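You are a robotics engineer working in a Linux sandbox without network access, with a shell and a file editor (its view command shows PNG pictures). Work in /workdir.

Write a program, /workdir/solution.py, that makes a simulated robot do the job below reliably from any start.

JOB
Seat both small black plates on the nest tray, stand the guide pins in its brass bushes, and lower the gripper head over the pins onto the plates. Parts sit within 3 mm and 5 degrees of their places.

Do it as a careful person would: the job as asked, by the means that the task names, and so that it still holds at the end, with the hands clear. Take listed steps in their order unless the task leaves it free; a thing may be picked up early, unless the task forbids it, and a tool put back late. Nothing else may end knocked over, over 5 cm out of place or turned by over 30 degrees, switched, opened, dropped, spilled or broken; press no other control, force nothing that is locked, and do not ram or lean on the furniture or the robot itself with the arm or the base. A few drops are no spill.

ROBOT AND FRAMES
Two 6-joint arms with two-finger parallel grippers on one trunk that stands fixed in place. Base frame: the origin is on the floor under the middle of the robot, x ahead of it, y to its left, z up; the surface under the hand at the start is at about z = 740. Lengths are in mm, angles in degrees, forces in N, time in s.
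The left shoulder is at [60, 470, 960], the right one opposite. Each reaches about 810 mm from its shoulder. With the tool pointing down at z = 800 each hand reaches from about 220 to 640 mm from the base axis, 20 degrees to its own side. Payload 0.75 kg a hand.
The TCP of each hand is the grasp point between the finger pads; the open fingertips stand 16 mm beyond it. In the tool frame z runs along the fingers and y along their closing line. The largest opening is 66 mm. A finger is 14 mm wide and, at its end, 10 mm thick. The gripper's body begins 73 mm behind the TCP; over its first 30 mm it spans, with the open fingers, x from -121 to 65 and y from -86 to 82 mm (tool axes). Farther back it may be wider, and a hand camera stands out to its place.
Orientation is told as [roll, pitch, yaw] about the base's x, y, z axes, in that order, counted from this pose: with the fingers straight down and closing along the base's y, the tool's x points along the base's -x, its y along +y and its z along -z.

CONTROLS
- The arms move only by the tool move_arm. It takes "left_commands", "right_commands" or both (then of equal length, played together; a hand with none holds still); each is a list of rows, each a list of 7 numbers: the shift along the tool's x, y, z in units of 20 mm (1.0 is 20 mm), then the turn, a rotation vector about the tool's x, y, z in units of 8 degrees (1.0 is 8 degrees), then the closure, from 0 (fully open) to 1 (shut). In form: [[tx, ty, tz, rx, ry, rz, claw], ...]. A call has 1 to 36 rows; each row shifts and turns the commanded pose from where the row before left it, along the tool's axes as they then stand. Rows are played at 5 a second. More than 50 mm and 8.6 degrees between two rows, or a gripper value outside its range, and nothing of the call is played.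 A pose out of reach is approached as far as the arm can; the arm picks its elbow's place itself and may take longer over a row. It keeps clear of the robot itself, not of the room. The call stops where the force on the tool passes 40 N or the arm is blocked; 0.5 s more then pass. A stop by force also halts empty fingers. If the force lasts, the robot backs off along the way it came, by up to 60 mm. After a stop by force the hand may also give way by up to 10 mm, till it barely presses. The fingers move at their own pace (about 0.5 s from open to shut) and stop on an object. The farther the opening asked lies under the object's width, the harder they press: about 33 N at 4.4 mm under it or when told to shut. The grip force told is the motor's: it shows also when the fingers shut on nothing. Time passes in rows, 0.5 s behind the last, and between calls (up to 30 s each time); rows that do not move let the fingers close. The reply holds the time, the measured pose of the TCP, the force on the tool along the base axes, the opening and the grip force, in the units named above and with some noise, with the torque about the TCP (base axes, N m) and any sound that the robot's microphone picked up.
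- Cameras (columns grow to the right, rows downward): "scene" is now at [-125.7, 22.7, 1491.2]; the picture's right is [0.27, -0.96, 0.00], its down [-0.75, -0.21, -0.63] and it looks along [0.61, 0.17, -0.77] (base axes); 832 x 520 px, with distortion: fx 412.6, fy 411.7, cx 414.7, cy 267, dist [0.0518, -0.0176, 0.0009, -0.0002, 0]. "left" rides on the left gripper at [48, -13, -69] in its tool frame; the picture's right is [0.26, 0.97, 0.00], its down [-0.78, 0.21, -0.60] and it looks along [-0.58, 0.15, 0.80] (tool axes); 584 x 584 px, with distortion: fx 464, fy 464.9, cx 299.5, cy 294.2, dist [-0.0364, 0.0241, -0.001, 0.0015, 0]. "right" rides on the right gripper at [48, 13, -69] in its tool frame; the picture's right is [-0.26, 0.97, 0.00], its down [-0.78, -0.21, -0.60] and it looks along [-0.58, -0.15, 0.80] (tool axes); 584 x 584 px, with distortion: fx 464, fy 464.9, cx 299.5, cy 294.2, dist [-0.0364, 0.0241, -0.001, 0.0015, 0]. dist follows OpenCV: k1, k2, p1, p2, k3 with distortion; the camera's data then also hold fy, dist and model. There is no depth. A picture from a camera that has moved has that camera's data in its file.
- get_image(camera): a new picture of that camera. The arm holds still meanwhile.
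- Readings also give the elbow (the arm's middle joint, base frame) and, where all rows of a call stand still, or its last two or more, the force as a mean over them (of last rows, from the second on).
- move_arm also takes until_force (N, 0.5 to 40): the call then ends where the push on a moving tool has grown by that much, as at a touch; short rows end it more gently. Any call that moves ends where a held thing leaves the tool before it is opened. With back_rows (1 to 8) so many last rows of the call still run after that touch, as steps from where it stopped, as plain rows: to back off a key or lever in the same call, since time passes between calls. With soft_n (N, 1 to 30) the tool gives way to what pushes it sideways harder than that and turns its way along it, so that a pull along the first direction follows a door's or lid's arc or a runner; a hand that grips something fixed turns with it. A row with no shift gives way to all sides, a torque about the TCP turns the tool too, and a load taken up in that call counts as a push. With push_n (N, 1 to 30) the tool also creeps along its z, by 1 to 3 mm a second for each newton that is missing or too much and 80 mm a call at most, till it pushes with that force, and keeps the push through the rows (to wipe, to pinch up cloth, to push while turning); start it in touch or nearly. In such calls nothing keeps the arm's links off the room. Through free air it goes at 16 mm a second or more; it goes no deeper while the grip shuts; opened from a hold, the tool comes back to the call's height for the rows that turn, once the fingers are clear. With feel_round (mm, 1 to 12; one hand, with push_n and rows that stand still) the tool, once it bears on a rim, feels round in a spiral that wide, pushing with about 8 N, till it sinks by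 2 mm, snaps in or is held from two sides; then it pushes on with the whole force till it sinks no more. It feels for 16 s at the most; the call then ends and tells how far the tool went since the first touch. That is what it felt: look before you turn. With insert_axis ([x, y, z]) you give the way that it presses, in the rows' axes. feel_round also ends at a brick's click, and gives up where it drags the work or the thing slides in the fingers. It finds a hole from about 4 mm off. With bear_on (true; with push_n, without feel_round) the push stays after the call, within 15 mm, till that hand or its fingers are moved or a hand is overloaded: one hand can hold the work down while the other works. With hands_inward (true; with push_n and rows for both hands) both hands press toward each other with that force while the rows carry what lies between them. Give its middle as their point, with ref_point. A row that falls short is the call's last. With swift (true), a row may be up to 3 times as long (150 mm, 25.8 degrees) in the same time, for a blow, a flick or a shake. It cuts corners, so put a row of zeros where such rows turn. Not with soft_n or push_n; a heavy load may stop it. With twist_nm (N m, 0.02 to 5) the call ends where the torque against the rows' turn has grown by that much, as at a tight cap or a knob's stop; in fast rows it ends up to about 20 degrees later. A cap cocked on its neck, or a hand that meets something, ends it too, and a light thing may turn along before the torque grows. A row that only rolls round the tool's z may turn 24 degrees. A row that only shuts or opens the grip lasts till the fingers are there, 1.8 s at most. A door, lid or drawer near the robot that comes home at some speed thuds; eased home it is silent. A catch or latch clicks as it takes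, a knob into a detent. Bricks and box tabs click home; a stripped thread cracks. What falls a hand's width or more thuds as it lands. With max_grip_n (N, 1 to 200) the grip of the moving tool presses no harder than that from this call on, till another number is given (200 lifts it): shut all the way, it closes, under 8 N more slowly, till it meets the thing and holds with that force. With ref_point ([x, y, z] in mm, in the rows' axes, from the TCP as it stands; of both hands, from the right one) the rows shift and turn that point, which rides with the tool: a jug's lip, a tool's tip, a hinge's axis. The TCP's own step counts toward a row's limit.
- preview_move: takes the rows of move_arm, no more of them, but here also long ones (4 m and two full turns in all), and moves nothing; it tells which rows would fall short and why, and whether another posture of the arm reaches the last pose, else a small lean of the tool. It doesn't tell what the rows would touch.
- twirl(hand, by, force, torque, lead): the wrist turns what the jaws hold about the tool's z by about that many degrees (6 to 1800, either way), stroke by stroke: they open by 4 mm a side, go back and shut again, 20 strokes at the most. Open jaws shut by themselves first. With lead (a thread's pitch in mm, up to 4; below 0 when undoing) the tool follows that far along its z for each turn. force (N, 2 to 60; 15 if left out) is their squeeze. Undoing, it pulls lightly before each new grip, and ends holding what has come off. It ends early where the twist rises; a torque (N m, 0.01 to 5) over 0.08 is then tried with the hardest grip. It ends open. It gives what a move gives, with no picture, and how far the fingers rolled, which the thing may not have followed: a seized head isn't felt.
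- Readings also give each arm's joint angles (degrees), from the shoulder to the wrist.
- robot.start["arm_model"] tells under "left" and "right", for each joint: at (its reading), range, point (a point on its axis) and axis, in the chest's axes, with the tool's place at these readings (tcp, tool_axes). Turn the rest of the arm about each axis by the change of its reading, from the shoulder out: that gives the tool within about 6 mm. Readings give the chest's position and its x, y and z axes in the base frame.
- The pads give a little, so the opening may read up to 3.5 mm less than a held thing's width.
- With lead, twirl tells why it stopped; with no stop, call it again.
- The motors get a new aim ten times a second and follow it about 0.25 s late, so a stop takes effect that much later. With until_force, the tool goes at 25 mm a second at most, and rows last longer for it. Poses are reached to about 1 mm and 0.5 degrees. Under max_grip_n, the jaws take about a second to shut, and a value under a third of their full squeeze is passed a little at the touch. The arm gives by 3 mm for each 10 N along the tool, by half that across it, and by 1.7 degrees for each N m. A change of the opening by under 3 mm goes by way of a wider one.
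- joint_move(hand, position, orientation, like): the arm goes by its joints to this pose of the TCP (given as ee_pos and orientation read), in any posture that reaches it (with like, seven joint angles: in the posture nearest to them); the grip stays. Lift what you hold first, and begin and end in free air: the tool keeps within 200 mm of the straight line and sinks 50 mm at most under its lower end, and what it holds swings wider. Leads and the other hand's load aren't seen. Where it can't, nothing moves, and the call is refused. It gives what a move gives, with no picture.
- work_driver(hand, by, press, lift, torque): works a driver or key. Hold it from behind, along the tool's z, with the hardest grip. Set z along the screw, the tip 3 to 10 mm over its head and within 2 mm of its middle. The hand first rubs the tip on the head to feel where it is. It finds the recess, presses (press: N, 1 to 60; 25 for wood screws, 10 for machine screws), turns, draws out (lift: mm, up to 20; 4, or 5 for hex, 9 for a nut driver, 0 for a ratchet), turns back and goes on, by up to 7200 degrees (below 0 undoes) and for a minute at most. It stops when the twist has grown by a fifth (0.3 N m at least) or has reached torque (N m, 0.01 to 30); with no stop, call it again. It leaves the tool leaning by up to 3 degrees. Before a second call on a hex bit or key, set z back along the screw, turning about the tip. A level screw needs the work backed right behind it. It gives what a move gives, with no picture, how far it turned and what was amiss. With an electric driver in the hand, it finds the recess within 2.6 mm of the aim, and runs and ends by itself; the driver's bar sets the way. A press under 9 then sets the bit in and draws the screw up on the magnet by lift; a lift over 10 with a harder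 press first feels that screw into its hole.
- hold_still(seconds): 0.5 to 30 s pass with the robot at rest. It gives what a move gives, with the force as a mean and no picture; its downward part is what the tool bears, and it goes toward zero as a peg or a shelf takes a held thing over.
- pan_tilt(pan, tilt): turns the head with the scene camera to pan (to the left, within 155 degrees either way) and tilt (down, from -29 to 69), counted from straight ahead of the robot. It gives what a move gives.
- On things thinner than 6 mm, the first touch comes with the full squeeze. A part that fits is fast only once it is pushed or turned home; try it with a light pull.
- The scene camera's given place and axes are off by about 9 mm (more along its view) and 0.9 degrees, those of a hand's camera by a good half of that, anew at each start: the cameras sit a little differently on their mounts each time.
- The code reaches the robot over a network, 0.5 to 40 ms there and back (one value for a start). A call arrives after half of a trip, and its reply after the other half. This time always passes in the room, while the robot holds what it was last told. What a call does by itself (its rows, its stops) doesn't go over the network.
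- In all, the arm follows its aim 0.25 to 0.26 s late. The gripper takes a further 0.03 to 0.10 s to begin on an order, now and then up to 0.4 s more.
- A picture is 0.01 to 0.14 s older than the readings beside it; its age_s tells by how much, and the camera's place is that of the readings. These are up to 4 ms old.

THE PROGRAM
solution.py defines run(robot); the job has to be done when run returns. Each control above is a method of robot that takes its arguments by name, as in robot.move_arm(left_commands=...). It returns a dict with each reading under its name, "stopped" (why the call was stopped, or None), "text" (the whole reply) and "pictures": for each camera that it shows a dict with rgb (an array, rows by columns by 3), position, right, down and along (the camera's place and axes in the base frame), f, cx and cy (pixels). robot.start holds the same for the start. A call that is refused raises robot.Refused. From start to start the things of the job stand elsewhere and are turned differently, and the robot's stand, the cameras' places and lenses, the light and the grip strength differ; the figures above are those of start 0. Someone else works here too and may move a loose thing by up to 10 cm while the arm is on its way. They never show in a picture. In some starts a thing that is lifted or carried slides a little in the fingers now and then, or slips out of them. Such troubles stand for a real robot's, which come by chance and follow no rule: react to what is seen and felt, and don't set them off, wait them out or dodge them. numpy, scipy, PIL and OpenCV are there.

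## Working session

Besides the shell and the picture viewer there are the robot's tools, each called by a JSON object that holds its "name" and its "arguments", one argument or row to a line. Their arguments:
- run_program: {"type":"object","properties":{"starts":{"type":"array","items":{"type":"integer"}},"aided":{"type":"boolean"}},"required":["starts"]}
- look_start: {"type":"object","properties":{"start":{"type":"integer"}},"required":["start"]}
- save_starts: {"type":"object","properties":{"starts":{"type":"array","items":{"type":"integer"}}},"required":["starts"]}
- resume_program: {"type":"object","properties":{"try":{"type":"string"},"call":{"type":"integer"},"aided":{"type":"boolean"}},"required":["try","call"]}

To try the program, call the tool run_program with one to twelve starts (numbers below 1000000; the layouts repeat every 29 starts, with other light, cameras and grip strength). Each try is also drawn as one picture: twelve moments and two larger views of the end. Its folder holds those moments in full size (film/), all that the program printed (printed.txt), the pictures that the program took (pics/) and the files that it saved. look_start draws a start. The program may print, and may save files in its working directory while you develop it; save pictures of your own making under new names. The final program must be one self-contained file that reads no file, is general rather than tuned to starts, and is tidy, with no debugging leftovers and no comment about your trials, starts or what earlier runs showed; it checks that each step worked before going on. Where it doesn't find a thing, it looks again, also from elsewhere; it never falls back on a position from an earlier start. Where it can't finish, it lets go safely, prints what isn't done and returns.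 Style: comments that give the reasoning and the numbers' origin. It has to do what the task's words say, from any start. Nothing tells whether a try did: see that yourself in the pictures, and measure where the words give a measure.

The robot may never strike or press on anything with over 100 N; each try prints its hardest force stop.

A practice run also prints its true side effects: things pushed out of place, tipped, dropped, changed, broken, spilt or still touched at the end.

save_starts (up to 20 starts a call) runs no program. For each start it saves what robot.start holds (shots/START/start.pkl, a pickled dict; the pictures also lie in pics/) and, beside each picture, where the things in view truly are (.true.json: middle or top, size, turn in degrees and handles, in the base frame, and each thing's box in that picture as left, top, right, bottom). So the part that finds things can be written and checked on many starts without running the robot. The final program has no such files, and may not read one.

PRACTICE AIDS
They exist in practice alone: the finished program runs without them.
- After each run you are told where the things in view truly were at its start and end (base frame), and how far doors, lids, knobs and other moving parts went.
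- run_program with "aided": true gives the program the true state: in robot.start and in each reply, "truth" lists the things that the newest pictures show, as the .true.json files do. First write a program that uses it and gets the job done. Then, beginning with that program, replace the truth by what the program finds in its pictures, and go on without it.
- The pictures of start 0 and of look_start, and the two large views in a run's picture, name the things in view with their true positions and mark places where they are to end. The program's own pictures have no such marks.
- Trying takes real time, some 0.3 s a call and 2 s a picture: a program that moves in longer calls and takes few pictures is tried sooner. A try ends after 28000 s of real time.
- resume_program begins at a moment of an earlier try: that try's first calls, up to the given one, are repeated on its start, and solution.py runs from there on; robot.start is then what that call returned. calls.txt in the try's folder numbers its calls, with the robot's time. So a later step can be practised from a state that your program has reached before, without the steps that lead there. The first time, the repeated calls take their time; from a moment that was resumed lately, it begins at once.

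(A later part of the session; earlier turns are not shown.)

```bash
cd /workdir && cat src/10_geom.py src/12_shapes.py src/14_things.py
```

```text
import copy
import functools
import itertools
import math

import cv2
import numpy as np
from scipy.optimize import least_squares
from scipy.spatial import ConvexHull
from scipy.spatial.transform import Rotation

TABLE = 740.0  # height of the bench top, from the task
UP = np.array([0.0, 0.0, 1.0])


class GiveUp(Exception):
    """The job can't be finished."""


class Mishap(Exception):
    """A step went wrong in a way that a fresh look and another try may mend."""


# ---------------------------------------------------------------- poses (4x4, mm and degrees)

def unit(v):
    return v / (np.linalg.norm(v, axis=-1, keepdims=True) + 1e-12)


def pose(rotation=np.eye(3), place=(0, 0, 0)):
    T = np.eye(4)
    T[:3, :3], T[:3, 3] = rotation, place
    return T


def shift(x, y=0.0, z=0.0):
    return pose(place=x if np.ndim(x) else (x, y, z))


def turn(x, y=0.0, z=0.0):
    """The pose of a rotation vector."""
    return pose(cv2.Rodrigues(np.radians(np.array(x if np.ndim(x) else (x, y, z), float)))[0])


def nudge(x):
    """The pose of six numbers: a shift and a rotation vector."""
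    T = turn(x[3:6])
    T[:3, 3] = x[:3]
    return T


def numbers(T):
    """The inverse of nudge."""
    return np.r_[T[:3, 3], np.degrees(Rotation.from_matrix(T[:3, :3]).as_rotvec())]


def inverse(T):
    return pose(T[:3, :3].T, -T[:3, :3].T @ T[:3, 3])


def carry(T, points):
    return np.asarray(points, float) @ T[:3, :3].T + T[:3, 3]


def angle(a, b):
    return float(np.degrees(np.arccos(np.clip(unit(a) @ unit(b), -1, 1))))


def heading(v):
    return float(np.degrees(np.arctan2(v[1], v[0])))


def gap(A, B):
    """Distance and angle between two poses."""
    d = numbers(inverse(A) @ B)
    return np.linalg.norm(d[:3]), np.linalg.norm(d[3:])


def aimed(T, axis):
    """T turned the shortest way, about its origin, so that its z runs along axis."""
    return pose(turn(unit(np.cross(T[:3, 2], axis)) * angle(T[:3, 2], axis))[:3, :3] @ T[:3, :3], T[:3, 3])


def tool_axes(azimuth, lean=0.0, roll=0.0):
    """Fingers down, then leaning toward azimuth; the hand camera is on the trailing side."""
    return turn(0, 0, azimuth) @ turn(0, -lean, 0) @ turn(roll, 0, 0) @ turn(0, 180, 0)


def about_z(a):
    return np.array([[math.cos(a), -math.sin(a), 0], [math.sin(a), math.cos(a), 0], [0, 0, 1]])


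def about_y(a):
    return np.array([[math.cos(a), 0, math.sin(a)], [0, 1, 0], [-math.sin(a), 0, math.cos(a)]])


# ---------------------------------------------------------------- shapes

class Solid:
    """A convex body. Its planes tell what lies inside it and what it hides."""
    rims = ()

    def __init__(self, corners):
        self.corners = np.array(corners, float)
        self.planes = np.unique(ConvexHull(self.corners).equations.round(5), axis=0)

    def uprights(self, eye):
        return np.zeros((0, 3))

    def hides(self, eye, points, margin):
        """Whether the body, grown by margin, stands between the eye and each point."""
        at_eye = self.planes[:, :3] @ eye + self.planes[:, 3] - margin
        rate = (points - eye) @ self.planes[:, :3].T + 1e-9
        crossing = -at_eye / rate
        enters = np.where(rate < 0, crossing, 0).max(1)
        return enters < np.where(rate > 0, crossing, 1).min(1, initial=1)


def outline(length, width, radius, spacing):
    """Points round a rectangle with rounded corners, and the direction of the line at each."""
    points, tangents = [], []
    for quarter in range(4):
        a, b = np.array((length, width)[::-1 if quarter % 2 else 1]) / 2
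        count = int(np.ceil(2 * (b - radius) / spacing))
        side = [(a, ((i + 0.5) / count * 2 - 1) * (b - radius), np.pi / 2) for i in range(count)]
        count = max(int(np.ceil(radius * np.pi / 2 / spacing)), 3) if radius else 0
        arc = [(a - radius * (1 - np.cos(w)), b - radius * (1 - np.sin(w)), w + np.pi / 2)
               for w in (np.arange(count) + 0.5) / max(count, 1) * np.pi / 2]
        R = about_z(quarter * np.pi / 2)
        points += [R @ (x, y, 0) for x, y, _ in side + arc]
        tangents += [R @ (np.cos(w), np.sin(w), 0) for _, _, w in side + arc]
    return np.array(points), np.array(tangents)


class Prism(Solid):
    """An upright box, rounded box or cylinder. rims says which of its bottom and top edges show."""

    def __init__(self, length, width, radius, bottom, top, x=0.0, y=0.0, rims="bottom top", spacing=5.0):
        self.radius = radius
        self.axes = np.array([(x + sx * (length / 2 - radius), y + sy * (width / 2 - radius), 0)
                              for sx, sy in ((1, 1), (-1, 1), (-1, -1), (1, -1))])
        arcs = [(axis, np.radians(90 * i + w)) for i, axis in enumerate(self.axes) for w in (0, 30, 60, 90)]
        super().__init__(np.unique([axis + (radius * np.cos(w), radius * np.sin(w), z)
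                                    for axis, w in arcs for z in (bottom, top)], axis=0))
        points, tangents = outline(length, width, radius, spacing)
        self.rims = [(points + (x, y, z), tangents) for name, z in (("bottom", bottom), ("top", top)) if name in rims]
        count = int((top - bottom) / spacing + 0.3)
        self.heights = bottom + (np.arange(count) + 0.5) / max(count, 1) * (top - bottom)

    def uprights(self, eye):
        """Points on the upright edges: sharp corners, or where the line of sight grazes round ones."""
        feet = list(self.axes) if not self.radius else []
        for quarter, axis in enumerate(self.axes if self.radius else []):
            away = (eye - axis)[:2]
            spread = np.degrees(np.arccos(min(self.radius / (np.linalg.norm(away) + 1e-6), 1)))
            for w in (heading(away) + spread, heading(away) - spread):
                if w % 360 // 90 == quarter:
                    feet.append(axis + about_z(np.radians(w)) @ (self.radius, 0, 0))
        return np.array([foot + UP * z for foot in feet for z in self.heights]).reshape(-1, 3)


def cylinder(diameter, bottom, top, x=0.0, y=0.0, **options):
    return Prism(diameter, diameter, diameter / 2, bottom, top, x, y, **options)


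def mark(length, width, radius, z, x=0.0, y=0.0, spacing=5.0):
    """A level outline on a surface: a bore's mouth, a change of colour or a drawn line."""
    points, tangents = outline(length, width, radius, spacing)
    return points + (x, y, z), tangents


def segment(a, b, count):
    a, b = np.array(a, float), np.array(b, float)
    return np.linspace(a, b, count + 2)[1:-1], np.tile(unit(b - a), (count, 1))


def lattice(low, high, spacing):
    """Points that fill a box."""
    steps = [np.linspace(a, b, int(np.ceil(abs(b - a) / spacing)) + 1) for a, b in zip(low, high)]
    return np.array(list(itertools.product(*steps)))


class Shape:
    """A thing as prisms, with further edges (marks) and thin dark lines on it."""

    def __init__(self, name, solids, marks=(), lines=()):
        self.name, self.solids = name, solids
        curves = [rim for solid in solids for rim in solid.rims] + list(marks) + list(lines)
        self.points, self.tangents = (np.vstack(part) for part in zip(*curves))
        self.is_line = np.arange(len(self.points)) >= len(self.points) - sum(len(p) for p, _ in lines)
        self.corners = np.vstack([solid.corners for solid in solids])
        self.middle = (self.corners.min(0) + self.corners.max(0)) / 2
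        self.cloud = np.vstack([lattice(solid.corners.min(0), solid.corners.max(0), 9) for solid in solids])

    def distance(self, points):
        """About how far the nearest of these points is from the shape."""
        return min((points @ solid.planes[:, :3].T + solid.planes[:, 3]).max(1).min() for solid in self.solids)

    def hides(self, eye, points, margin):
        return np.any([solid.hides(eye, points, margin) for solid in self.solids], axis=0)

    def edges(self, eye):
        """The edge points that can be seen from eye, their directions, and which are on lines."""
        uprights = np.vstack([solid.uprights(eye) for solid in self.solids])
        points = np.vstack([self.points, uprights])
        tangents = np.vstack([self.tangents, np.tile(UP, (len(uprights), 1))])
        seen = ~self.hides(eye, points, -0.25)
        return points[seen], tangents[seen], np.r_[self.is_line, np.zeros(len(uprights), bool)][seen]


class Thing:
    """A shape at a pose."""

    def __init__(self, shape, T, score=0.0):
        self.shape, self.pose, self.score = shape, T, score

    @property
    def middle(self):
        return carry(self.pose, self.shape.middle)

    @property
    def corners(self):
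        return carry(self.pose, self.shape.corners)

    @property
    def cloud(self):
        return carry(self.pose, self.shape.cloud)

    def hides(self, eye, points, margin):
        back = inverse(self.pose)
        return self.shape.hides(carry(back, eye), carry(back, points), margin)


# The things of the job, measured in pictures from several sides. Each stands on its z = 0.
NEST_Y, BUSH_Y, BUSH_TOP = 32.0, 84.0, 34.0
TRAY = Shape(
    "tray",
    [Prism(114.5, 199.2, 0, 0, 13.5, rims="top", spacing=8)]
    + [Prism(89, 43.5, 5, 13.5, 28, y=y, rims="", spacing=99) for y in (-NEST_Y, NEST_Y)]
    + [Prism(85, 38.8, 4, 28, 31.3, y=y, rims="top") for y in (-NEST_Y, NEST_Y)]
    + [cylinder(20.2, 13.5, BUSH_TOP, y=y, rims="top", spacing=3) for y in (-BUSH_Y, BUSH_Y)],
    marks=[mark(5.8, 5.8, 2.9, 31.3, y=y) for y in (-NEST_Y, NEST_Y)]
    + [mark(13.6, 13.6, 6.8, BUSH_TOP, y=y) for y in (-BUSH_Y, BUSH_Y)],
    lines=[mark(75, 29, 3.5, 31.3, y=y) for y in (-NEST_Y, NEST_Y)])

# Black glass with a bright bevel. The sides mirror what is round them, so their foot doesn't show.
PLATE = Shape("plate", [Prism(92.3, 46.2, 6, 0, 6.8, rims="top", spacing=4),
                        Prism(89.8, 43.6, 4.8, 6.8, 8, rims="top", spacing=4)])
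PIN_LENGTH, PIN_FLOOR, PIN_X = 94.0, 5.0, 25.0  # and where a pin's foot stands in the block
# Both ends taper over 3 mm. They tell where along its axis the pin is, so they get many points.
PIN = Shape("pin", [cylinder(12, 3.2, PIN_LENGTH - 3.2, spacing=3), cylinder(8.4, 0, PIN_LENGTH, rims="", spacing=199)],
            marks=[mark(8.4, 8.4, 4.2, z, spacing=1.5) for z in (0, PIN_LENGTH)])
BLOCK = Shape("pin block", [Prism(100, 40, 0, 0, 25)])
# A beam with a bush at each end, two cups bolted under it, and a block with a knob on top.
BEAM_Z, GRIP_Z = 34.0, 61.0  # the beam's underside, and the block's middle
HEAD = Shape(
    "head",
    [Prism(196, 29.8, 0, BEAM_Z, 41.7, spacing=6), Prism(43.8, 39.8, 0, 41.7, 79.8), cylinder(33.7, 79.8, 90.8, rims="top")]
    + [cylinder(21, 41.7, 53.6, x, rims="top", spacing=3) for x in (-BUSH_Y, BUSH_Y)]
    + [cylinder(21.6, 0, 2.5, x, rims="bottom", spacing=3) for x in (-NEST_Y, NEST_Y)]
    + [cylinder(12, 2.5, 47, x, rims="", spacing=99) for x in (-NEST_Y, NEST_Y)]
    + [cylinder(6, 47, 53, x, rims="", spacing=99) for x in (-NEST_Y, NEST_Y)],
    marks=[mark(14.7, 14.7, 7.35, 53.6, x) for x in (-BUSH_Y, BUSH_Y)]
    + [mark(15.7, 15.7, 7.85, BEAM_Z, x) for x in (-BUSH_Y, BUSH_Y)])
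# Other loose things on the bench, which the hands have to miss.
STAND = Shape("stand", [Prism(140, 48, 0, 0, 5, rims="top")] + [Prism(16, 40, 0, 5, 42, x, rims="top") for x in (-58, 58)])
REST = Shape("rest", [Prism(150, 75, 0, 0, 4, rims="top")] + [Prism(150, 7.6, 0, 4, 16, y=y, rims="top") for y in (-28, 28)])
CASE = Shape("case", [Prism(98, 52, 0, 0, 16)])
# Where the parts belong in the tray's frame, in the order of the job.
# A plate is hollow and drops over its nest's boss onto the ledge; a pin stands on the tray's base.
PLACES = {PLATE: [shift(0, y, 28) for y in (NEST_Y, -NEST_Y)], PIN: [shift(0, y, 13.5) for y in (BUSH_Y, -BUSH_Y)],
          HEAD: [shift(0, 0, 36) @ turn(0, 0, 90)]}
WEIGHTS = {PLATE: 0.05, PIN: 0.08, HEAD: 0.44}  # kg, from the force readings
```

```bash
cd /workdir && cat src/16_vision.py src/17_find.py src/18_hand.py
```

```text
# ---------------------------------------------------------------- pictures

class View:
    """A picture with the lens's distortion taken out, and the pose of its camera."""

    def __init__(self, shot, camera):
        self.focal, self.centre = np.array([shot["f"], shot["fy"]]), np.array([shot["cx"], shot["cy"]])
        K = np.array([[shot["f"], 0, shot["cx"]], [0, shot["fy"], shot["cy"]], [0, 0, 1]])
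        self.size = np.array(shot["rgb"].shape[1::-1])
        maps = cv2.initUndistortRectifyMap(K, np.array(shot["dist"], float), None, K, self.size, cv2.CV_32FC1)
        self.rgb = cv2.remap(shot["rgb"], *maps, cv2.INTER_CUBIC, borderMode=cv2.BORDER_REPLICATE)
        self.smooth = cv2.GaussianBlur(self.rgb.astype("f4"), (0, 0), 0.7)
        self.camera = camera
        self.uncover()

    def at(self, camera):
        view = copy.copy(self)
        view.camera = camera
        return view

    def uncover(self):
        self.clear = np.zeros(self.size[::-1], "u1")  # where the picture isn't covered by a hand
        self.clear[4:-4, 4:-4] = 1

    def cover(self, corners, margin=7):
        """Blank out a convex body, given by its corners in the camera's frame."""
        near = 4.0
        front, back = corners[corners[:, 2] >= near], corners[corners[:, 2] < near]
        cuts = [a + (b - a) * (a[2] - near) / (a[2] - b[2]) for a in front for b in back]
        if len(front):
            hull = cv2.convexHull(self.project(np.array([*front, *cuts]), np.eye(4)).round().astype("i4"))
            cv2.fillConvexPoly(self.clear, hull, 0)
            cv2.polylines(self.clear, [hull], True, 0, 2 * margin)

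    def project(self, points, to_camera=None):
        p = carry(inverse(self.camera) if to_camera is None else to_camera, points)
        return p[..., :2] / np.maximum(p[..., 2:], 1) * self.focal + self.centre

    def rays(self, pixels):
        flat = (np.asarray(pixels, float) - self.centre) / self.focal
        return np.concatenate([flat, np.ones_like(flat[..., :1])], -1) @ self.camera[:3, :3].T

    def shows(self, pixels):
        u, v = np.moveaxis(np.clip(pixels.round(), 0, self.size - 1).astype(int), -1, 0)
        return self.clear[v, u] > 0

    def colours(self, pixels):
        return cv2.remap(self.smooth, np.atleast_3d(pixels).astype("f4"), None, cv2.INTER_LINEAR)

    def seek(self, pixels, normals, is_line, reach):
        """The clearest edges (or dark lines) along each pixel's normal: how far off, and how clear (0 to 1)."""
        steps = np.arange(-reach - 2.5, reach + 2.6, 0.5)
        track = pixels[:, None] + normals[:, None] * steps[:, None]
        along = (normals[:, ::-1] * (-1, 1))[:, None]
        profile = sum(self.colours(track + k * along) for k in (-1, 0, 1)) / 3
        grey = profile.mean(2)
        contrast = np.linalg.norm(profile[:, 5:-3] - profile[:, 3:-5], axis=2)
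        groove = np.minimum(grey[:, 8:], grey[:, :-8]) / 2 + (grey[:, 8:] + grey[:, :-8]) / 4 - grey[:, 4:-4]
        strength = np.where(is_line[:, None], groove, contrast)
        before, at, after = strength[:, :-2], strength[:, 1:-1], strength[:, 2:]
        peaks = np.where((at >= before) & (at > after) & (at > FAINTEST_EDGE), at, 0)
        offsets = steps[5:-5] + (before - after) / np.minimum(before - 2 * at + after, -1e-6) / 4
        best = np.arange(len(pixels))[:, None], np.argsort(-peaks)[:, :4]
        return np.clip(offsets[best], -reach, reach), peaks[best] / (peaks[best] + 2 * FAINTEST_EDGE)

    def match(self, shape, to_camera, reach, others=()):
        """A shape's edge points in sight, their pixels and normals, and the edges seen near each."""
        points, tangents, is_line = shape.edges(inverse(to_camera)[:3, 3])
        pixels = self.project(points, to_camera)
        seen = self.shows(pixels)
        for other in others:
            seen &= ~other.hides(self.camera[:3, 3], carry(self.camera @ to_camera, points), 0.0)
        points, pixels = points[seen], pixels[seen]
        normals = unit(self.project(points + 0.1 * tangents[seen], to_camera) - pixels)[:, ::-1] * (1, -1)
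        edges = self.seek(pixels, normals, is_line[seen], reach) if seen.any() else np.zeros((2, 0, 4))
        return points, pixels, normals, *edges


FAINTEST_EDGE = 4.0  # grey levels over a pixel; the cameras' grain stays under this once smoothed


def fit(shape, views, placed, spread, reaches, others=()):
    """Pull a shape's edges onto those in the views. Returns the best numbers x and their covariance.

    placed(x) gives the shape's pose in each camera, and x is expected to be zero within spread.
    Edges are sought within each of the reaches (pixels) in turn. A bevel or a shadow puts a
    second edge beside the right one, so each round climbs from many starts and keeps the best.
    """
    x, prior = np.zeros(len(spread)), np.diag(1 / np.array(spread, float) ** 2)
    starts = np.random.default_rng(0).normal(size=(24, len(x))) * np.linspace(0, 1.5, 24)[:, None] ** 0.5
    for reach in reaches:
        poses, parts = [placed(x + 1e-3 * e) for e in np.eye(len(x))], []
        for i, (view, T) in enumerate(zip(views, placed(x))):
            points, pixels, normals, offsets, clear = view.match(shape, T, reach, others)
            moved = np.array([view.project(points, p[i]) for p in poses]) - pixels
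            parts.append([a[clear[:, 0] > 0] for a in ((moved * normals).sum(2).T / 1e-3, offsets, clear)])
        J, offsets, clear = (np.vstack(part).astype("f4") for part in zip(*parts))
        width, worth = max(reach / 5, 0.6), 0.2  # neighbouring points err alike: five are worth one
        scatter = np.linalg.inv(J.T @ J * len(x) / (len(J) + 1) / (0.4 * reach) ** 2 + prior)
        steps = starts @ np.linalg.cholesky(scatter).T
        climb = np.linalg.inv(0.7 * worth * J.T @ J / width ** 2 + prior)
        for _ in range(12):
            misses = (offsets.T[:, None] - steps.astype("f4") @ J.T) / np.float32(width)
            likely = clear.T[:, None] * np.exp(-0.5 * np.minimum(misses ** 2, 40))
            total = likely.sum(0) + np.float32(0.15)  # a point may also have no edge of its own
            merit = worth * np.log(total).sum(1) - 0.5 * (x + steps) ** 2 @ prior.diagonal()
            steps = steps + (worth / width * ((likely * misses).sum(0) / total) @ J - (x + steps) @ prior) @ climb
        x = x + steps[merit.argmax()]
    weight = 1 - 0.15 / total[merit.argmax()]
    return x, np.linalg.inv(J.T @ (J * weight[:, None]) + prior)


def agreement(thing, views, others=()):
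    """The share of a thing's edge points in sight that lie on an edge in the views, and their number."""
    hits = []
    for view in views:
        offsets, clear = view.match(thing.shape, inverse(view.camera) @ thing.pose, 2.0, others)[3:]
        hits += list(((np.abs(offsets) < 1) & (clear > 0)).any(1))
    return sum(hits) / (len(hits) + 5), len(hits)


def refine(thing, views, reaches=(10, 5, 2.5), spread=(8, 8, 8, 8, 8, 8), others=()):
    """The thing at the pose near its own that fits the views best.

    Of several views each may be aimed a little off, as the joint readings are rounded.
    """
    pivot, slack = shift(thing.middle), [0.15, 0.15] * len(views) if len(views) > 1 else []

    def moved(x):
        return pivot @ nudge(x) @ inverse(pivot) @ thing.pose

    def cameras(x):
        return [view.camera @ turn(*x[6 + 2 * i:8 + 2 * i], 0) if slack else view.camera for i, view in enumerate(views)]

    x, covariance = fit(thing.shape, views, lambda x: [inverse(camera) @ moved(x) for camera in cameras(x)],
                        [*spread, *slack], reaches, others)
    found = Thing(thing.shape, moved(x))
    found.score, found.support = agreement(found, [view.at(camera) for view, camera in zip(views, cameras(x))], others)
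    found.doubt = np.sqrt(np.diag(covariance))[:6]
    return found


class EdgeMap:
    """A grid over the bench: how well the views agree on a level edge, by direction, height and place.

    An edge in a picture may lie at any height along its line of sight, but only at its true
    height does it fall into the same cell from all sides.
    """
    CELL = np.array([3.0, 3.0, 4.0])
    DIRECTIONS = 16

    def __init__(self, views, low, high):
        self.low = np.array(low, float)
        self.count = np.ceil((high - self.low) / self.CELL).astype(int) + 1
        nx, ny, nz = self.count
        centres = self.low + self.CELL * np.moveaxis(np.mgrid[:nx:2, :ny:2, :nz], 0, -1)
        total, seen = np.zeros((self.DIRECTIONS, nx, ny, nz), "f4"), np.full((nx, ny, nz), 0.8, "f4")
        for view in views:
            total += self.edges(view)
            seen += view.shows(view.project(centres)).repeat(2, 0).repeat(2, 1)[:nx, :ny]
        # Print and clutter have edges in all directions; taking off the mean keeps them from fitting anything.
        total = (total - total.mean(0)) / seen
        self.grid = np.ascontiguousarray(np.moveaxis(100 * total, 3, 1)).astype("i2")

    def edges(self, view):
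        dx, dy = (cv2.Sobel(view.smooth, cv2.CV_32F, *order) for order in ((1, 0), (0, 1)))
        thin = cv2.Canny(dx.astype("i2"), dy.astype("i2"), 4 * FAINTEST_EDGE, 8 * FAINTEST_EDGE, L2gradient=True)
        v, u = np.nonzero(thin * view.clear)
        colour = (dx[v, u] ** 2 + dy[v, u] ** 2).argmax(1)
        pixels, tangents = np.c_[u, v], unit(np.c_[-dy[v, u, colour], dx[v, u, colour]])
        rays = view.rays(pixels)
        direction = self.direction(np.cross(np.cross(rays, view.rays(pixels + tangents)), UP))
        eye, heights = view.camera[:3, 3], self.low[2] + self.CELL[2] * np.arange(self.count[2])
        length = (heights[:, None] - eye[2]) / np.minimum(rays[:, 2], -1e-3)
        cells = np.round((eye + length[..., None] * rays - self.low) / self.CELL).astype(int)
        inside = ((cells >= 0) & (cells < self.count)).all(2) & (length > 0)
        hits = np.zeros((self.DIRECTIONS, *self.count), "u1")
        hits[(np.broadcast_to(direction, inside.shape)[inside], *cells[inside].T)] = 100
        flat = hits.reshape(-1, *self.count[1:])
        hits = np.maximum(flat, cv2.dilate(flat, np.ones((3, 3))) // 10 * 7).reshape(hits.shape)
        hits = np.maximum(hits, np.maximum(np.roll(hits, 1, 0), np.roll(hits, -1, 0)) // 10 * 7)
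        return hits * np.float32(0.01)

    def direction(self, tangents):
        half_turns = np.arctan2(tangents[:, 1], tangents[:, 0]) / np.pi
        return np.round(half_turns * self.DIRECTIONS).astype(int) % self.DIRECTIONS

    def erase(self, thing):
        """Take out the edges of a thing that is known."""
        for solid in thing.shape.solids:
            cells = np.round((carry(thing.pose, solid.corners) - self.low) / self.CELL).astype("i4")
            inside = cv2.fillConvexPoly(np.zeros(self.count[:2], "u1"), cv2.convexHull(cells[:, 1::-1].copy()), 1)
            self.grid[:, max(cells[:, 2].min() - 3, 0):cells[:, 2].max() + 1, cv2.dilate(inside, None) > 0] = 0

    def search(self, shape, rests, count, yaws=(0, 360), apart=12.0):
        """The likeliest poses of a shape, best first. rests are its poses but for x, y and yaw.

        Its edges count in four groups, one for each side, and all have to fit: else any long
        line, such as a mat's border, would pass for half a thing.
        """
        size = np.linalg.norm(shape.corners - shape.middle, axis=1).max()
        pad, (nx, ny, nz) = int(size / self.CELL[0]) + 2, self.count
        grid = np.pad(self.grid, ((0, 0), (0, 0), (pad, pad), (pad, pad)))
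        best, which, tried = np.zeros((nx, ny), "f4"), np.zeros((nx, ny), int), []
        for rest in rests:
            rest = shift(-carry(rest, shape.middle) * (1, 1, 0)) @ rest
            points, tangents, _ = shape.edges(carry(inverse(rest), (0, 0, 3000)))
            points, tangents = carry(rest, points), tangents @ rest[:3, :3].T
            sides = np.where(np.abs(tangents[:, 0]) > 0.7, points[:, 1] > 0, 2 + (points[:, 0] > 0))
            groups = [np.flatnonzero((sides == side) & (np.abs(tangents[:, 2]) < 0.5)) for side in range(4)]
            groups = [group[::len(group) // 22 + 1] for group in groups]
            for yaw in np.arange(*yaws, np.degrees(1.6 * self.CELL[0] / size)):
                T, product = turn(0, 0, yaw), np.ones((nx, ny), "f4")
                cells = np.round((carry(T, points) - UP * self.low[2]) / self.CELL).astype(int) + (pad, pad, 0)
                directions = self.direction(tangents @ T[:3, :3].T)
                for group in groups:
                    total = np.zeros((nx, ny), "i2")
                    for (x, y, z), d in zip(cells[group].tolist(), directions[group].tolist()):
                        if 0 <= z < nz:
                            total += grid[d, z, x:x + nx, y:y + ny]
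                    product *= np.maximum(total * np.float32(0.01 / len(group)), 0) + 0.03
                which[product > best] = len(tried)
                np.maximum(best, product, out=best)
                tried.append(T @ rest)
        found = []
        for _ in range(count):
            x, y = map(int, np.unravel_index(best.argmax(), best.shape))
            place = shift(*(self.low + self.CELL * (x, y, 0))[:2])
            found.append(Thing(shape, place @ tried[which[x, y]], best[x, y] ** 0.25))
            cv2.circle(best, (y, x), int(apart / self.CELL[0]), 0, -1)
        return found


# ---------------------------------------------------------------- finding things

def resting(shape, height, about_x=0.0, about_y=0.0):
    """A shape's pose with its middle at a height over the bench, and tilted."""
    return shift(0, 0, TABLE + height) @ turn(about_x, about_y, 0) @ shift(-shape.middle)


# How each thing may lie. A plate may be propped on a rib or a case by its end or by its side.
RESTS = {
    HEAD: [resting(HEAD, 45.4), resting(HEAD, 49, 0, 5), resting(HEAD, 53), resting(HEAD, 20, 90)],
    PLATE: [resting(PLATE, z) for z in (4, 20)] + [resting(PLATE, 12, 0, 11), resting(PLATE, 16, 0, 17),
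                                                   resting(PLATE, 13, 21), resting(PLATE, 8, 8)],
    PIN: [resting(PIN, 6, 0, 90)],
    **{shape: [shift(0, 0, TABLE)] for shape in (BLOCK, CASE, REST, STAND)}}
# And after a fall: anyhow on the tray or on other things.
ODD_RESTS = {
    HEAD: [resting(HEAD, z, *tilt) for z in (24, 32, 40, 50, 58) for tilt in ((90, 0), (70, 0), (110, 0), (90, 10), (90, -10))]
    + [resting(HEAD, z, *tilt) for z in (52, 60, 68, 76, 82) for tilt in ((0, 0), (0, 12), (20, 0))],
    PLATE: [resting(PLATE, z, *tilt) for z in range(12, 45, 4) for tilt in ((0, 0), (0, 10), (0, 22), (15, 0), (35, 0))],
    PIN: [resting(PIN, z, 0, 90 + tilt) for z in range(10, 45, 4) for tilt in (0, 10, 20, 30)]}


def grounded(thing):
    """The thing, raised if its fit has sunk it into the bench."""
    thing.pose = shift(0, 0, max(TABLE - thing.corners[:, 2].min(), 0)) @ thing.pose
    return thing


def showing(thing, views, most=5):
    """The views that show a thing best: much of it, and from near."""
    shares = [view.shows(view.project(thing.corners)).mean() for view in views]
    worth = [share / np.linalg.norm(view.camera[:3, 3] - thing.middle) for share, view in zip(shares, views)]
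    return [views[i] for i in np.argsort(worth)[::-1] if shares[i] > 0.4][:most]


def find(shape, rests, edges, views, others):
    """The thing of this shape that fits the views best, or None if none fits well.

    In the edge map's best guesses, real things have 0.75 to 0.98 of their edges borne out,
    and mistaken ones seldom over 0.6.
    """
    spread = (6, 6, 4, 8, 8, 6) if shape in (HEAD, PLATE, PIN) else (6, 6, 1, 0.3, 0.3, 6)
    best = Thing(shape, np.eye(4), 0.65)
    for guess in edges.search(shape, rests, 12):
        if best.score < 0.85 and showing(guess, views):
            found = refine(guess, showing(guess, views), (8, 4, 2), spread, others)
            sunk = min(other.shape.distance(carry(inverse(other.pose), found.cloud)) for other in others) < -5
            known = any(other.shape is shape and np.linalg.norm(other.middle - found.middle) < 8 for other in others)
            if found.score > best.score and found.support > 80 and not sunk and not known:
                best = found
    return best if best.score > 0.65 else None


# ---------------------------------------------------------------- the hand, in the tool frame

OPENING = 66.0
FINGERTIP = 16.0
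PAD = 7.5  # half a pad's width, from touching the bench with the hand leaning either way


def finger_section(z, width, side):
    """A finger's corners at one z. It is a wedge, measured in the hand cameras' pictures."""
    back = FINGERTIP - max(z, -40.0)
    return [(x, side * (width / 2 + y), z) for x in (-1.4 - 0.36 * back, 8.4 + 0.22 * back)
            for y in (0.0, 1.9 + 0.45 * back)]


def fingers(width):
    """The two fingers, with the edges that stand out against the bench in the hand's own pictures."""
    solids, edges = [], []
    for side in (1, -1):
        solids.append(Solid([c for z in (FINGERTIP, -40, -73) for c in finger_section(z, width, side)]))
        y, z = width / 2 - 0.15, FINGERTIP - 0.4
        edges += [segment((8.4, side * y, z), (-1.4, side * y, z), 10),
                  segment((-1.4, side * y, z), (-12.2, side * (y + 3), z - 30), 25),
                  segment((8.4, side * (y + 1.9), z), (12.2, side * (y + 10.9), z - 20), 20)]
    return Shape("fingers", solids, edges), Shape("fingers' edges", [Solid(np.eye(4)[:, :3])], edges)


@functools.lru_cache
def finger_points(width):
    """Points all over both fingers, on their pads, and on the lobes at their roots."""
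    sections = np.array([finger_section(z, width, side) for side in (1, -1) for z in (16, 13, 10, *range(6, -73, -6))])
    lobes = [lattice((34, side * width / 2, -62), (34, side * (width / 2 + 26), -38), 13) for side in (1, -1)]
    pads = [lattice((-PAD, side * width / 2, 4), (0, side * (width / 2 + 2), FINGERTIP), 4) for side in (1, -1)]
    return np.vstack([(sections + np.roll(sections, k, 1)).reshape(-1, 3) / 2 for k in range(3)] + lobes + pads)


# Within the spans that the task gives: the rail, the bracket on one side of it, the camera
# on the other, and the wrist behind them.
HAND_BOXES = [((-26, -86, -112), (26, 86, -73)), ((-121, -32, -150), (-26, 32, -95)),
              ((26, -28, -92), (67, 28, -58)), ((-40, -40, -235), (40, 40, -112))]
HAND_POINTS = np.vstack([lattice(low, high, 18) for low, high in HAND_BOXES])


def camera_mount(side):
    """The hand camera, as given in the task."""
    s = 1 if side == "left" else -1
    axes = [[0.256 * s, -0.7758, -0.5768], [0.9667, 0.2055 * s, 0.1527 * s], [0.0, -0.5966, 0.8025]]
    return pose(Rotation.from_matrix(axes).as_matrix(), (48, -13 * s, -69))
```

```bash
cd /workdir && cat src/19_linkage.py src/20_arm.py src/30_room.py
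```

```text
# ---------------------------------------------------------------- an arm's kinematics
# Lengths and joint ranges are those of robot.start["arm_model"].

SHOULDER = {"left": np.array([60.0, 470.0, 960.0]), "right": np.array([60.0, -470.0, 960.0])}
UPPER_ARM, FOREARM, HAND = np.array([60.0, 0.0, 300.0]), 300.0, 199.7
# The ranges less a margin. The elbow is straight at 11 degrees and the wrist at 0: near these
# a small step of the tool takes a large one of the joints.
JOINT_MIN = np.array([-170, -100, 26, -120, 14, -170])
JOINT_MAX = np.array([170, 68, 168, 120, 122, 170])
# The mass (kg) that the upper arm, the forearm and the hand each carry at their end, for an arm of this build.
CARRIED = np.array([2.08, 1.21, 0.41])
# The shoulder holds any load, but raises only so much moment (kg m): briskly, surely if slowly, and at best.
EASY_MOMENT, SURE_MOMENT, MOST_MOMENT = 1.05, 1.12, 1.2


class Linkage:
    """An arm and its camera as they truly are: as given, but for errors that differ at each start."""
    # The usual size of these errors: the shoulder's pose, the joints' zeros, the camera's mount.
    ERRORS = np.array([6, 2.5, 1.5, 0.25, 0.45, 0.01, 0.7, 0.5, 0.5, 2.5, 2.5, 2.5, 3, 3, 7, 0.4, 0.4, 0.4])

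    def __init__(self, side):
        self.side = side
        # The arms mirror each other, so the joints that turn about a link count the other way on the left.
        self.sense = np.array([-1, 1, 1, -1, 1, -1]) if side == "left" else np.ones(6)
        self.given_mount = camera_mount(side)
        self.tune(np.zeros(18))

    def tune(self, errors):
        self.errors = errors
        self.base = shift(SHOULDER[self.side]) @ nudge(errors[:6])
        self.offsets = errors[6:12]
        self.mount = self.given_mount @ nudge(errors[12:])

    def links(self, q):
        """Elbow, wrist and tool pose at the true joint angles q."""
        a = np.radians(q) * self.sense
        R = self.base[:3, :3] @ about_z(a[0]) @ about_y(a[1])
        elbow = self.base[:3, 3] + R @ UPPER_ARM
        R = R @ about_y(a[2])
        wrist = elbow + FOREARM * R[:, 2]
        R = R @ about_z(a[3]) @ about_y(a[4]) @ about_z(a[5])
        return elbow, wrist, pose(R, wrist + HAND * R[:, 2])

    def forward(self, q):
        return self.links(q)[2]

    def moment(self, q, weight):
        """What the arm and a load in its hand weigh on the shoulder."""
        elbow, wrist, tool = self.links(q)
        links = np.diff([self.base[:3, 3], elbow, wrist, tool[:3, 3]], axis=0)[:, :2]
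        return (CARRIED + weight) @ links @ unit(links[0] + links[1]) / 1000

    def eye(self, reading):
        """The camera's pose at these joint readings."""
        return self.forward(reading + self.offsets) @ self.mount

    def solve(self, T, slack=0.0):
        """True joint angles, elbow up, for a tool pose; None where it is out of comfortable reach."""
        x, y, z = ((T[:3, 3] - HAND * T[:3, 2] - self.base[:3, 3]) @ self.base[:3, :3]).tolist()
        d, upper, kink = math.hypot(x, y, z), math.hypot(*UPPER_ARM), math.atan2(UPPER_ARM[0], UPPER_ARM[2])
        if not 50 < d < upper + FOREARM:
            return None
        waist = math.atan2(y, x)
        shoulder = math.acos(z / d) - math.acos((upper ** 2 + d ** 2 - FOREARM ** 2) / (2 * upper * d)) - kink
        elbow = math.pi + kink - math.acos((upper ** 2 + FOREARM ** 2 - d ** 2) / (2 * upper * FOREARM))
        M = (self.base[:3, :3] @ about_z(waist) @ about_y(shoulder + elbow)).T @ T[:3, :3]
        wrist = math.atan2(M[1, 2], M[0, 2]), math.acos(min(max(M[2, 2], -1), 1)), math.atan2(M[2, 1], -M[2, 0])
        q = np.degrees([waist, shoulder, elbow, *wrist]) * self.sense
        inside = (q - self.offsets >= JOINT_MIN - slack) & (q - self.offsets <= JOINT_MAX + slack)
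        return q if inside.all() else None


# ---------------------------------------------------------------- moving an arm

# How far the arm's weight drags the shoulder and elbow below their aim.
SAG = np.array([0.0, 0.6, 0.35, 0.0, 0.0, 0.0])
# What a miss counts: sideways in full, height and tilt little, as things are set down by feel,
# and a degree of yaw what it makes at the head's bushes.
MISS_WEIGHTS = np.array([1.0, 1.0, 0.3, 0.6, 0.6, 1.5])


class Arm(Linkage):
    """One arm, moved in true poses."""

    def __init__(self, robot, side):
        super().__init__(side)
        self.robot, self.given = robot, Linkage(side)
        self.wound = np.zeros(6)  # how far each joint's aim is ahead of it, within the dead band
        self.claw = 0.0
        self.load = None  # what the hand holds, with its pose in the tool frame
        self.holding = 0.0  # the opening when it was gripped
        self.take(robot.start)

    def take(self, reply):
        self.reply = reply
        # The third of the seven joints is fixed. The angles are less noisy than the pose reading.
        self.reading = np.delete(np.array(reply[self.side + "_joint angles"], float), 2)
        self.width = reply[self.side + "_gripper_width"]
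        self.force = np.array(reply[self.side + "_force"], float)
        return reply

    @property
    def q(self):
        return self.reading + self.offsets

    @property
    def tool(self):
        return self.forward(self.q)

    @property
    def weight(self):
        return WEIGHTS[self.load.shape] if self.load else 0.0

    @property
    def cloud(self):
        """Points on the hand and its load."""
        return np.vstack([HAND_POINTS, finger_points(self.width)] + ([self.load.cloud] if self.load else []))

    def lost(self):
        """Whether the fingers have shut on the place of what they held."""
        return self.load is not None and self.width < min(self.holding - 4, 6)

    def dead_band(self, q):
        """Half the play that friction gives each joint, from stepping the arm to and fro.

        The shoulder's grows with the load on it, and so with the hand's distance.
        """
        distance = np.linalg.norm((self.forward(q)[:3, 3] - SHOULDER[self.side])[:2])
        return np.array([0.12, 0.22 + 0.00105 * distance, 0.42, 0.1, 0.1, 0.1])

    def rest(self):
        """Wait till the joints stand still."""
        for _ in range(8):
            before = self.reading
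            self.take(self.robot.hold_still(seconds=0.5))
            if np.abs(self.reading - before).max() < 0.15:
                return

    def send(self, rows, **options):
        return self.take(self.robot.move_arm(**{self.side + "_commands": rows}, **options))

    def play(self, path, rest=1, **options):
        """Run through true joint angles. Each joint is aimed a dead band ahead, so that it follows.

        Rows count from the commanded pose, which is never told, so they are built as steps from
        where the arm is read to be. Returns False if the move was stopped.
        """
        begin = last = self.q
        aim, rows = self.given.forward(self.reading + self.wound - SAG), []
        for q in path:
            band = self.dead_band(q)
            self.wound = np.clip(self.wound + 15 * (q - last), -band, band)
            goal = self.given.forward(q - self.offsets + self.wound - SAG)
            step = numbers(inverse(aim) @ goal)
            rise = (last - q)[1] / 0.4 if self.moment(last, self.weight) > EASY_MOMENT else 0
            parts = int(max(np.linalg.norm(step[:3]) / 48, np.linalg.norm(step[3:]) / 8.4, rise)) + 1
            for i in range(parts):
                row = numbers(inverse(nudge(step * i / parts)) @ nudge(step * (i + 1) / parts))
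                rows.append([*map(float, row / [20, 20, 20, 8, 8, 8]), self.claw])
            last, aim = q, goal
        rows += [[0.0] * 6 + [self.claw]] * rest
        for first in range(0, len(rows), 36):
            if self.send(rows[first:first + 36], **options)["stopped"]:
                self.wound = np.zeros(6)
                return False
        if np.abs(last - begin).max() < 3:
            self.wound = np.clip(self.wound + last - self.q, -band, band)
        return True

    def line(self, goal, step=25.0, **options):
        """Go straight to a pose, step mm a row."""
        here = self.tool
        spin = numbers(goal @ inverse(here))[3:]
        way = goal[:3, 3] - here[:3, 3]
        count = int(max(np.linalg.norm(way) / step, np.linalg.norm(spin) / 6)) + 1
        path = [self.solve(shift(here[:3, 3] + way * t) @ turn(spin * t) @ pose(here[:3, :3]), slack=8)
                for t in np.arange(1, count + 1) / count]
        if any(q is None for q in path):
            raise Mishap("a straight move leaves the %s arm's reach" % self.side)
        return self.play(path, **options)

    def lift(self, height):
        """Go straight up to a height. Where the shoulder is overloaded the elbow does it, and the hand tilts a little."""
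        for _ in range(3):
            here, path = self.tool, [self.q]
            across = unit(np.cross(UP, here[:3, 3] - SHOULDER[self.side]))
            for z in np.linspace(here[2, 3], height, int(abs(height - here[2, 3]) / 8) + 2)[1:]:
                tilts = (self.solve(shift(*here[:2, 3], z) @ turn(across * tilt) @ pose(here[:3, :3]), slack=8)
                         for tilt in np.arange(0, 20, 0.25))
                path += itertools.islice((q for q in tilts if q is not None and self.manages(path[-1], q)), 1)
            if height - here[2, 3] < 5 or len(path) == 1 or not self.play(path[1:]):
                return

    def withdraw(self, distance):
        """Back away along the fingers; where the reach ends, straight up."""
        here = self.tool
        way = (self.solve(here @ shift(0, 0, -back), slack=8) for back in np.arange(distance, 0, -10)[::-1])
        self.play(list(itertools.takewhile(lambda q: q is not None, way)) or [self.q])
        self.lift(here[2, 3] - distance * here[2, 2] - 5)

    def manages(self, begin, end, moment=SURE_MOMENT):
        """Whether the shoulder is strong enough for this small step."""
        return end[1] > begin[1] - 0.02 or self.moment(end, self.weight) < moment

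    def miss(self, q, goal, point):
        T = self.forward(q)
        return MISS_WEIGHTS * np.r_[carry(T, point) - carry(goal, point), numbers(T @ inverse(goal))[3:]]

    def correct(self, goal, point, **options):
        """One step toward a pose near by, for a point of the tool's frame.

        The big joints stick, so they are left alone when nearly right, and the wrist makes up for them.
        """
        q, want = self.q, self.solve(goal, slack=8)
        if want is None:
            raise Mishap("a place lies beyond the %s arm's reach" % self.side)
        q = np.where(np.abs(want - q) > (0.12, 0.17, 0.22, 0, 0, 0), want, q)
        q[3:] = least_squares(lambda wrist: self.miss(np.r_[q[:3], wrist], goal, point), q[3:], max_nfev=4).x
        return self.play([q], **options)

    def settle(self, goal, point=(0, 0, 0), tolerance=0.8, tries=8):
        """Take out what friction left over."""
        for _ in range(tries):
            if np.linalg.norm(self.miss(self.q, goal, point)) < tolerance or not self.correct(goal, point):
                return

    def feel(self, radius):
        """Press the load down lightly and feel round for its hole."""
        self.send([[0.0] * 6 + [self.claw]] * 3, push_n=5, feel_round=radius, insert_axis=(-self.tool[2, :3]).tolist())
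        self.wound = np.zeros(6)

    def open(self, width, **options):
        self.claw = float(np.clip(1 - width / OPENING, 0, 1))
        self.send([[0.0] * 6 + [self.claw]] * 3, **options)

    def swing(self, q, step=40.0):
        """Go to the joint angles q, all joints together, starting and ending gently."""
        begin = self.q
        poses = [self.forward(begin + (q - begin) * t) for t in np.linspace(0, 1, 9)]
        length, turned = np.sum([gap(a, b) for a, b in zip(poses, poses[1:])], axis=0)
        count = int(max(length / step, turned / 7)) + 2
        pace = np.minimum(np.minimum(np.arange(count) + 1, count - np.arange(count)), 2.0)
        return self.play([begin + (q - begin) * t for t in np.cumsum(pace) / pace.sum()], rest=2)


# ---------------------------------------------------------------- keeping clear of things

FAR = 2000.0
# What stands round the work area, as boxes (x from, x to, y from, y to, height) from the tray's middle,
# measured in the pictures: the wall, a sign on the right, the valves, their base and their leads.
BOXES = [(540, FAR, -FAR, FAR, 900), (328, FAR, -FAR, -440, 320), (144, 290, 224, FAR, 53), (130, 300, 206, FAR, 13),
         (-FAR, 130, 188, FAR, 18)]
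SIGN = [(x, y, z) for x, z in ((328, 0), (528, 330), (FAR, 330), (FAR, 0)) for y in (143, FAR)]  # it leans back
PLATFORM = (200.0, 95.0)  # the robot's own deck: its front edge, and its height over the bench


def furniture(tray):
    """The fixed things, as the corners of convex bodies."""
    bodies = [lattice((x0, y0, 0), (x1, y1, height), 3 * FAR) for x0, x1, y0, y1, height in BOXES] + [np.array(SIGN)]
    return ([body + (*tray.pose[:2, 3], TABLE) for body in bodies]
            + [lattice((-FAR, -FAR, TABLE), (PLATFORM[0], FAR, TABLE + PLATFORM[1]), 3 * FAR)]
            + [cylinder(250, 0, 60).corners + shoulder for shoulder in SHOULDER.values()])


class Relief:
    """The height of what stands on the bench, on a grid. A hand is free while it stays above it."""
    CELL, LOW, HIGH = 2.0, np.array([0.0, -800.0]), np.array([1000.0, 800.0])

    def __init__(self, things, bodies=()):
        self.height = np.full(self.cells(self.HIGH)[::-1], TABLE, "f4")
        self.grown = {}
        for corners in [carry(thing.pose, solid.corners) for thing in things for solid in thing.shape.solids] + list(bodies):
            self.add(corners)

    def cells(self, points):
        return np.round((points[..., :2] - self.LOW) / self.CELL).astype("i4")

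    def add(self, corners):
        """Raise the grid to the top of a convex body."""
        inside = cv2.fillConvexPoly(np.zeros(self.height.shape, "u1"), cv2.convexHull(self.cells(corners)), 1)
        rows, columns = np.nonzero(inside)
        planes = Solid(corners).planes
        planes = planes[planes[:, 2] > 0.5]
        places = np.c_[columns, rows] * self.CELL + self.LOW
        top = ((-planes[:, 3] - places @ planes[:, :2].T) / planes[:, 2]).min(1, initial=corners[:, 2].max())
        self.height[rows, columns] = np.maximum(self.height[rows, columns], top)

    def under(self, points, margin):
        """The greatest height within margin of each point."""
        if margin not in self.grown:
            size = 2 * round(margin / self.CELL) + 1
            self.grown[margin] = cv2.dilate(self.height, cv2.getStructuringElement(cv2.MORPH_ELLIPSE, (size, size)))
        cells = np.clip(self.cells(points), 0, np.array(self.height.shape[::-1]) - 1)
        return self.grown[margin][cells[..., 1], cells[..., 0]]

    def clearance(self, points, margin, floor=0.0):
        """How far the points stay above all that is within margin, and above a floor over the bench."""
        return float((points[..., 2] - np.maximum(self.under(points, margin), TABLE + floor)).min())


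def arm_points(arm, q, cloud):
    """The hand's cloud at these joint angles, and points along the underside of the forearm."""
    elbow, wrist, tool = arm.links(q)
    return np.vstack([carry(tool, cloud), np.linspace(wrist, elbow, 8)[:-2] - 40 * UP])


def route(arm, begin, end, relief, floor, moment):
    """Joint angles to pass on a free way from begin to end, or None.

    Raising the shoulder, and folding the elbow if need be, lifts the hand from any posture.
    The first and last stretch may be as tight as the ends are; the rest stays above floor.
    """
    cloud = arm.cloud

    def room(q, margin, floor=0.0):
        return relief.clearance(arm_points(arm, q, cloud), margin, floor)

    def free(a, b, margin, least, floor=0.0):
        path = np.linspace(a, b, int(np.abs(b - a) @ (1, 1, 1, 0.4, 0.4, 0.25)) + 2)
        return (all(arm.manages(*step, moment) for step in zip(path, path[1:]))
                and all(room(q, margin, floor) >= least for q in path))

    def raised(q, outward):
        least = min(room(q, 6) - 2, 6)
        options = [q + (0, -lift, fold * lift, 0, -fold * lift / 2, 0) for lift in (0, 3, 6, 10, 15, 22, 30, 40)
                   for fold in ((0, 1) if lift else (0,))]
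        return [o for o in options if o[2] < JOINT_MAX[2] and room(o, 16, floor) >= 16
                and free(*(q, o)[::1 if outward else -1], 6, least)]

    def unburdened(q):
        """Ways to where the shoulder can rise: up by the elbow, then the hand tucked in by the wrist and the elbow."""
        least = min(room(q, 6) - 2, 6)
        ways = itertools.product(range(0, 36, 5), range(0, 80, 8), range(0, 25, 6))
        for up, tuck, fold in sorted(ways, key=lambda way: np.dot(way, (2, 1, 2))):
            high = q + (0, 0, -up, 0, up, 0)
            tucked = high + (0, 0, fold, 0, tuck, 0)
            if (high[2] > 16 and tucked[4] < JOINT_MAX[4] + 6 and arm.moment(tucked, arm.weight) < moment - 0.01
                    and free(q, high, 6, least) and free(high, tucked, 6, least) and (not tuck or room(tucked, 16) > 25)):
                yield [high, tucked]

    landings = raised(end, False)
    for first in itertools.islice(unburdened(begin), 6):
        ways = itertools.product(raised(first[-1], True), landings)
        for a, b in sorted(ways, key=lambda way: np.abs(way[0] - first[-1]).sum() + np.abs(way[1] - end).sum()):
            if free(a, b, 16, 16, floor):
                way = [begin, *first, a, b, end]
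                return [q for before, q in zip(way, way[1:]) if (q != before).any()] or [end]
    return None
```

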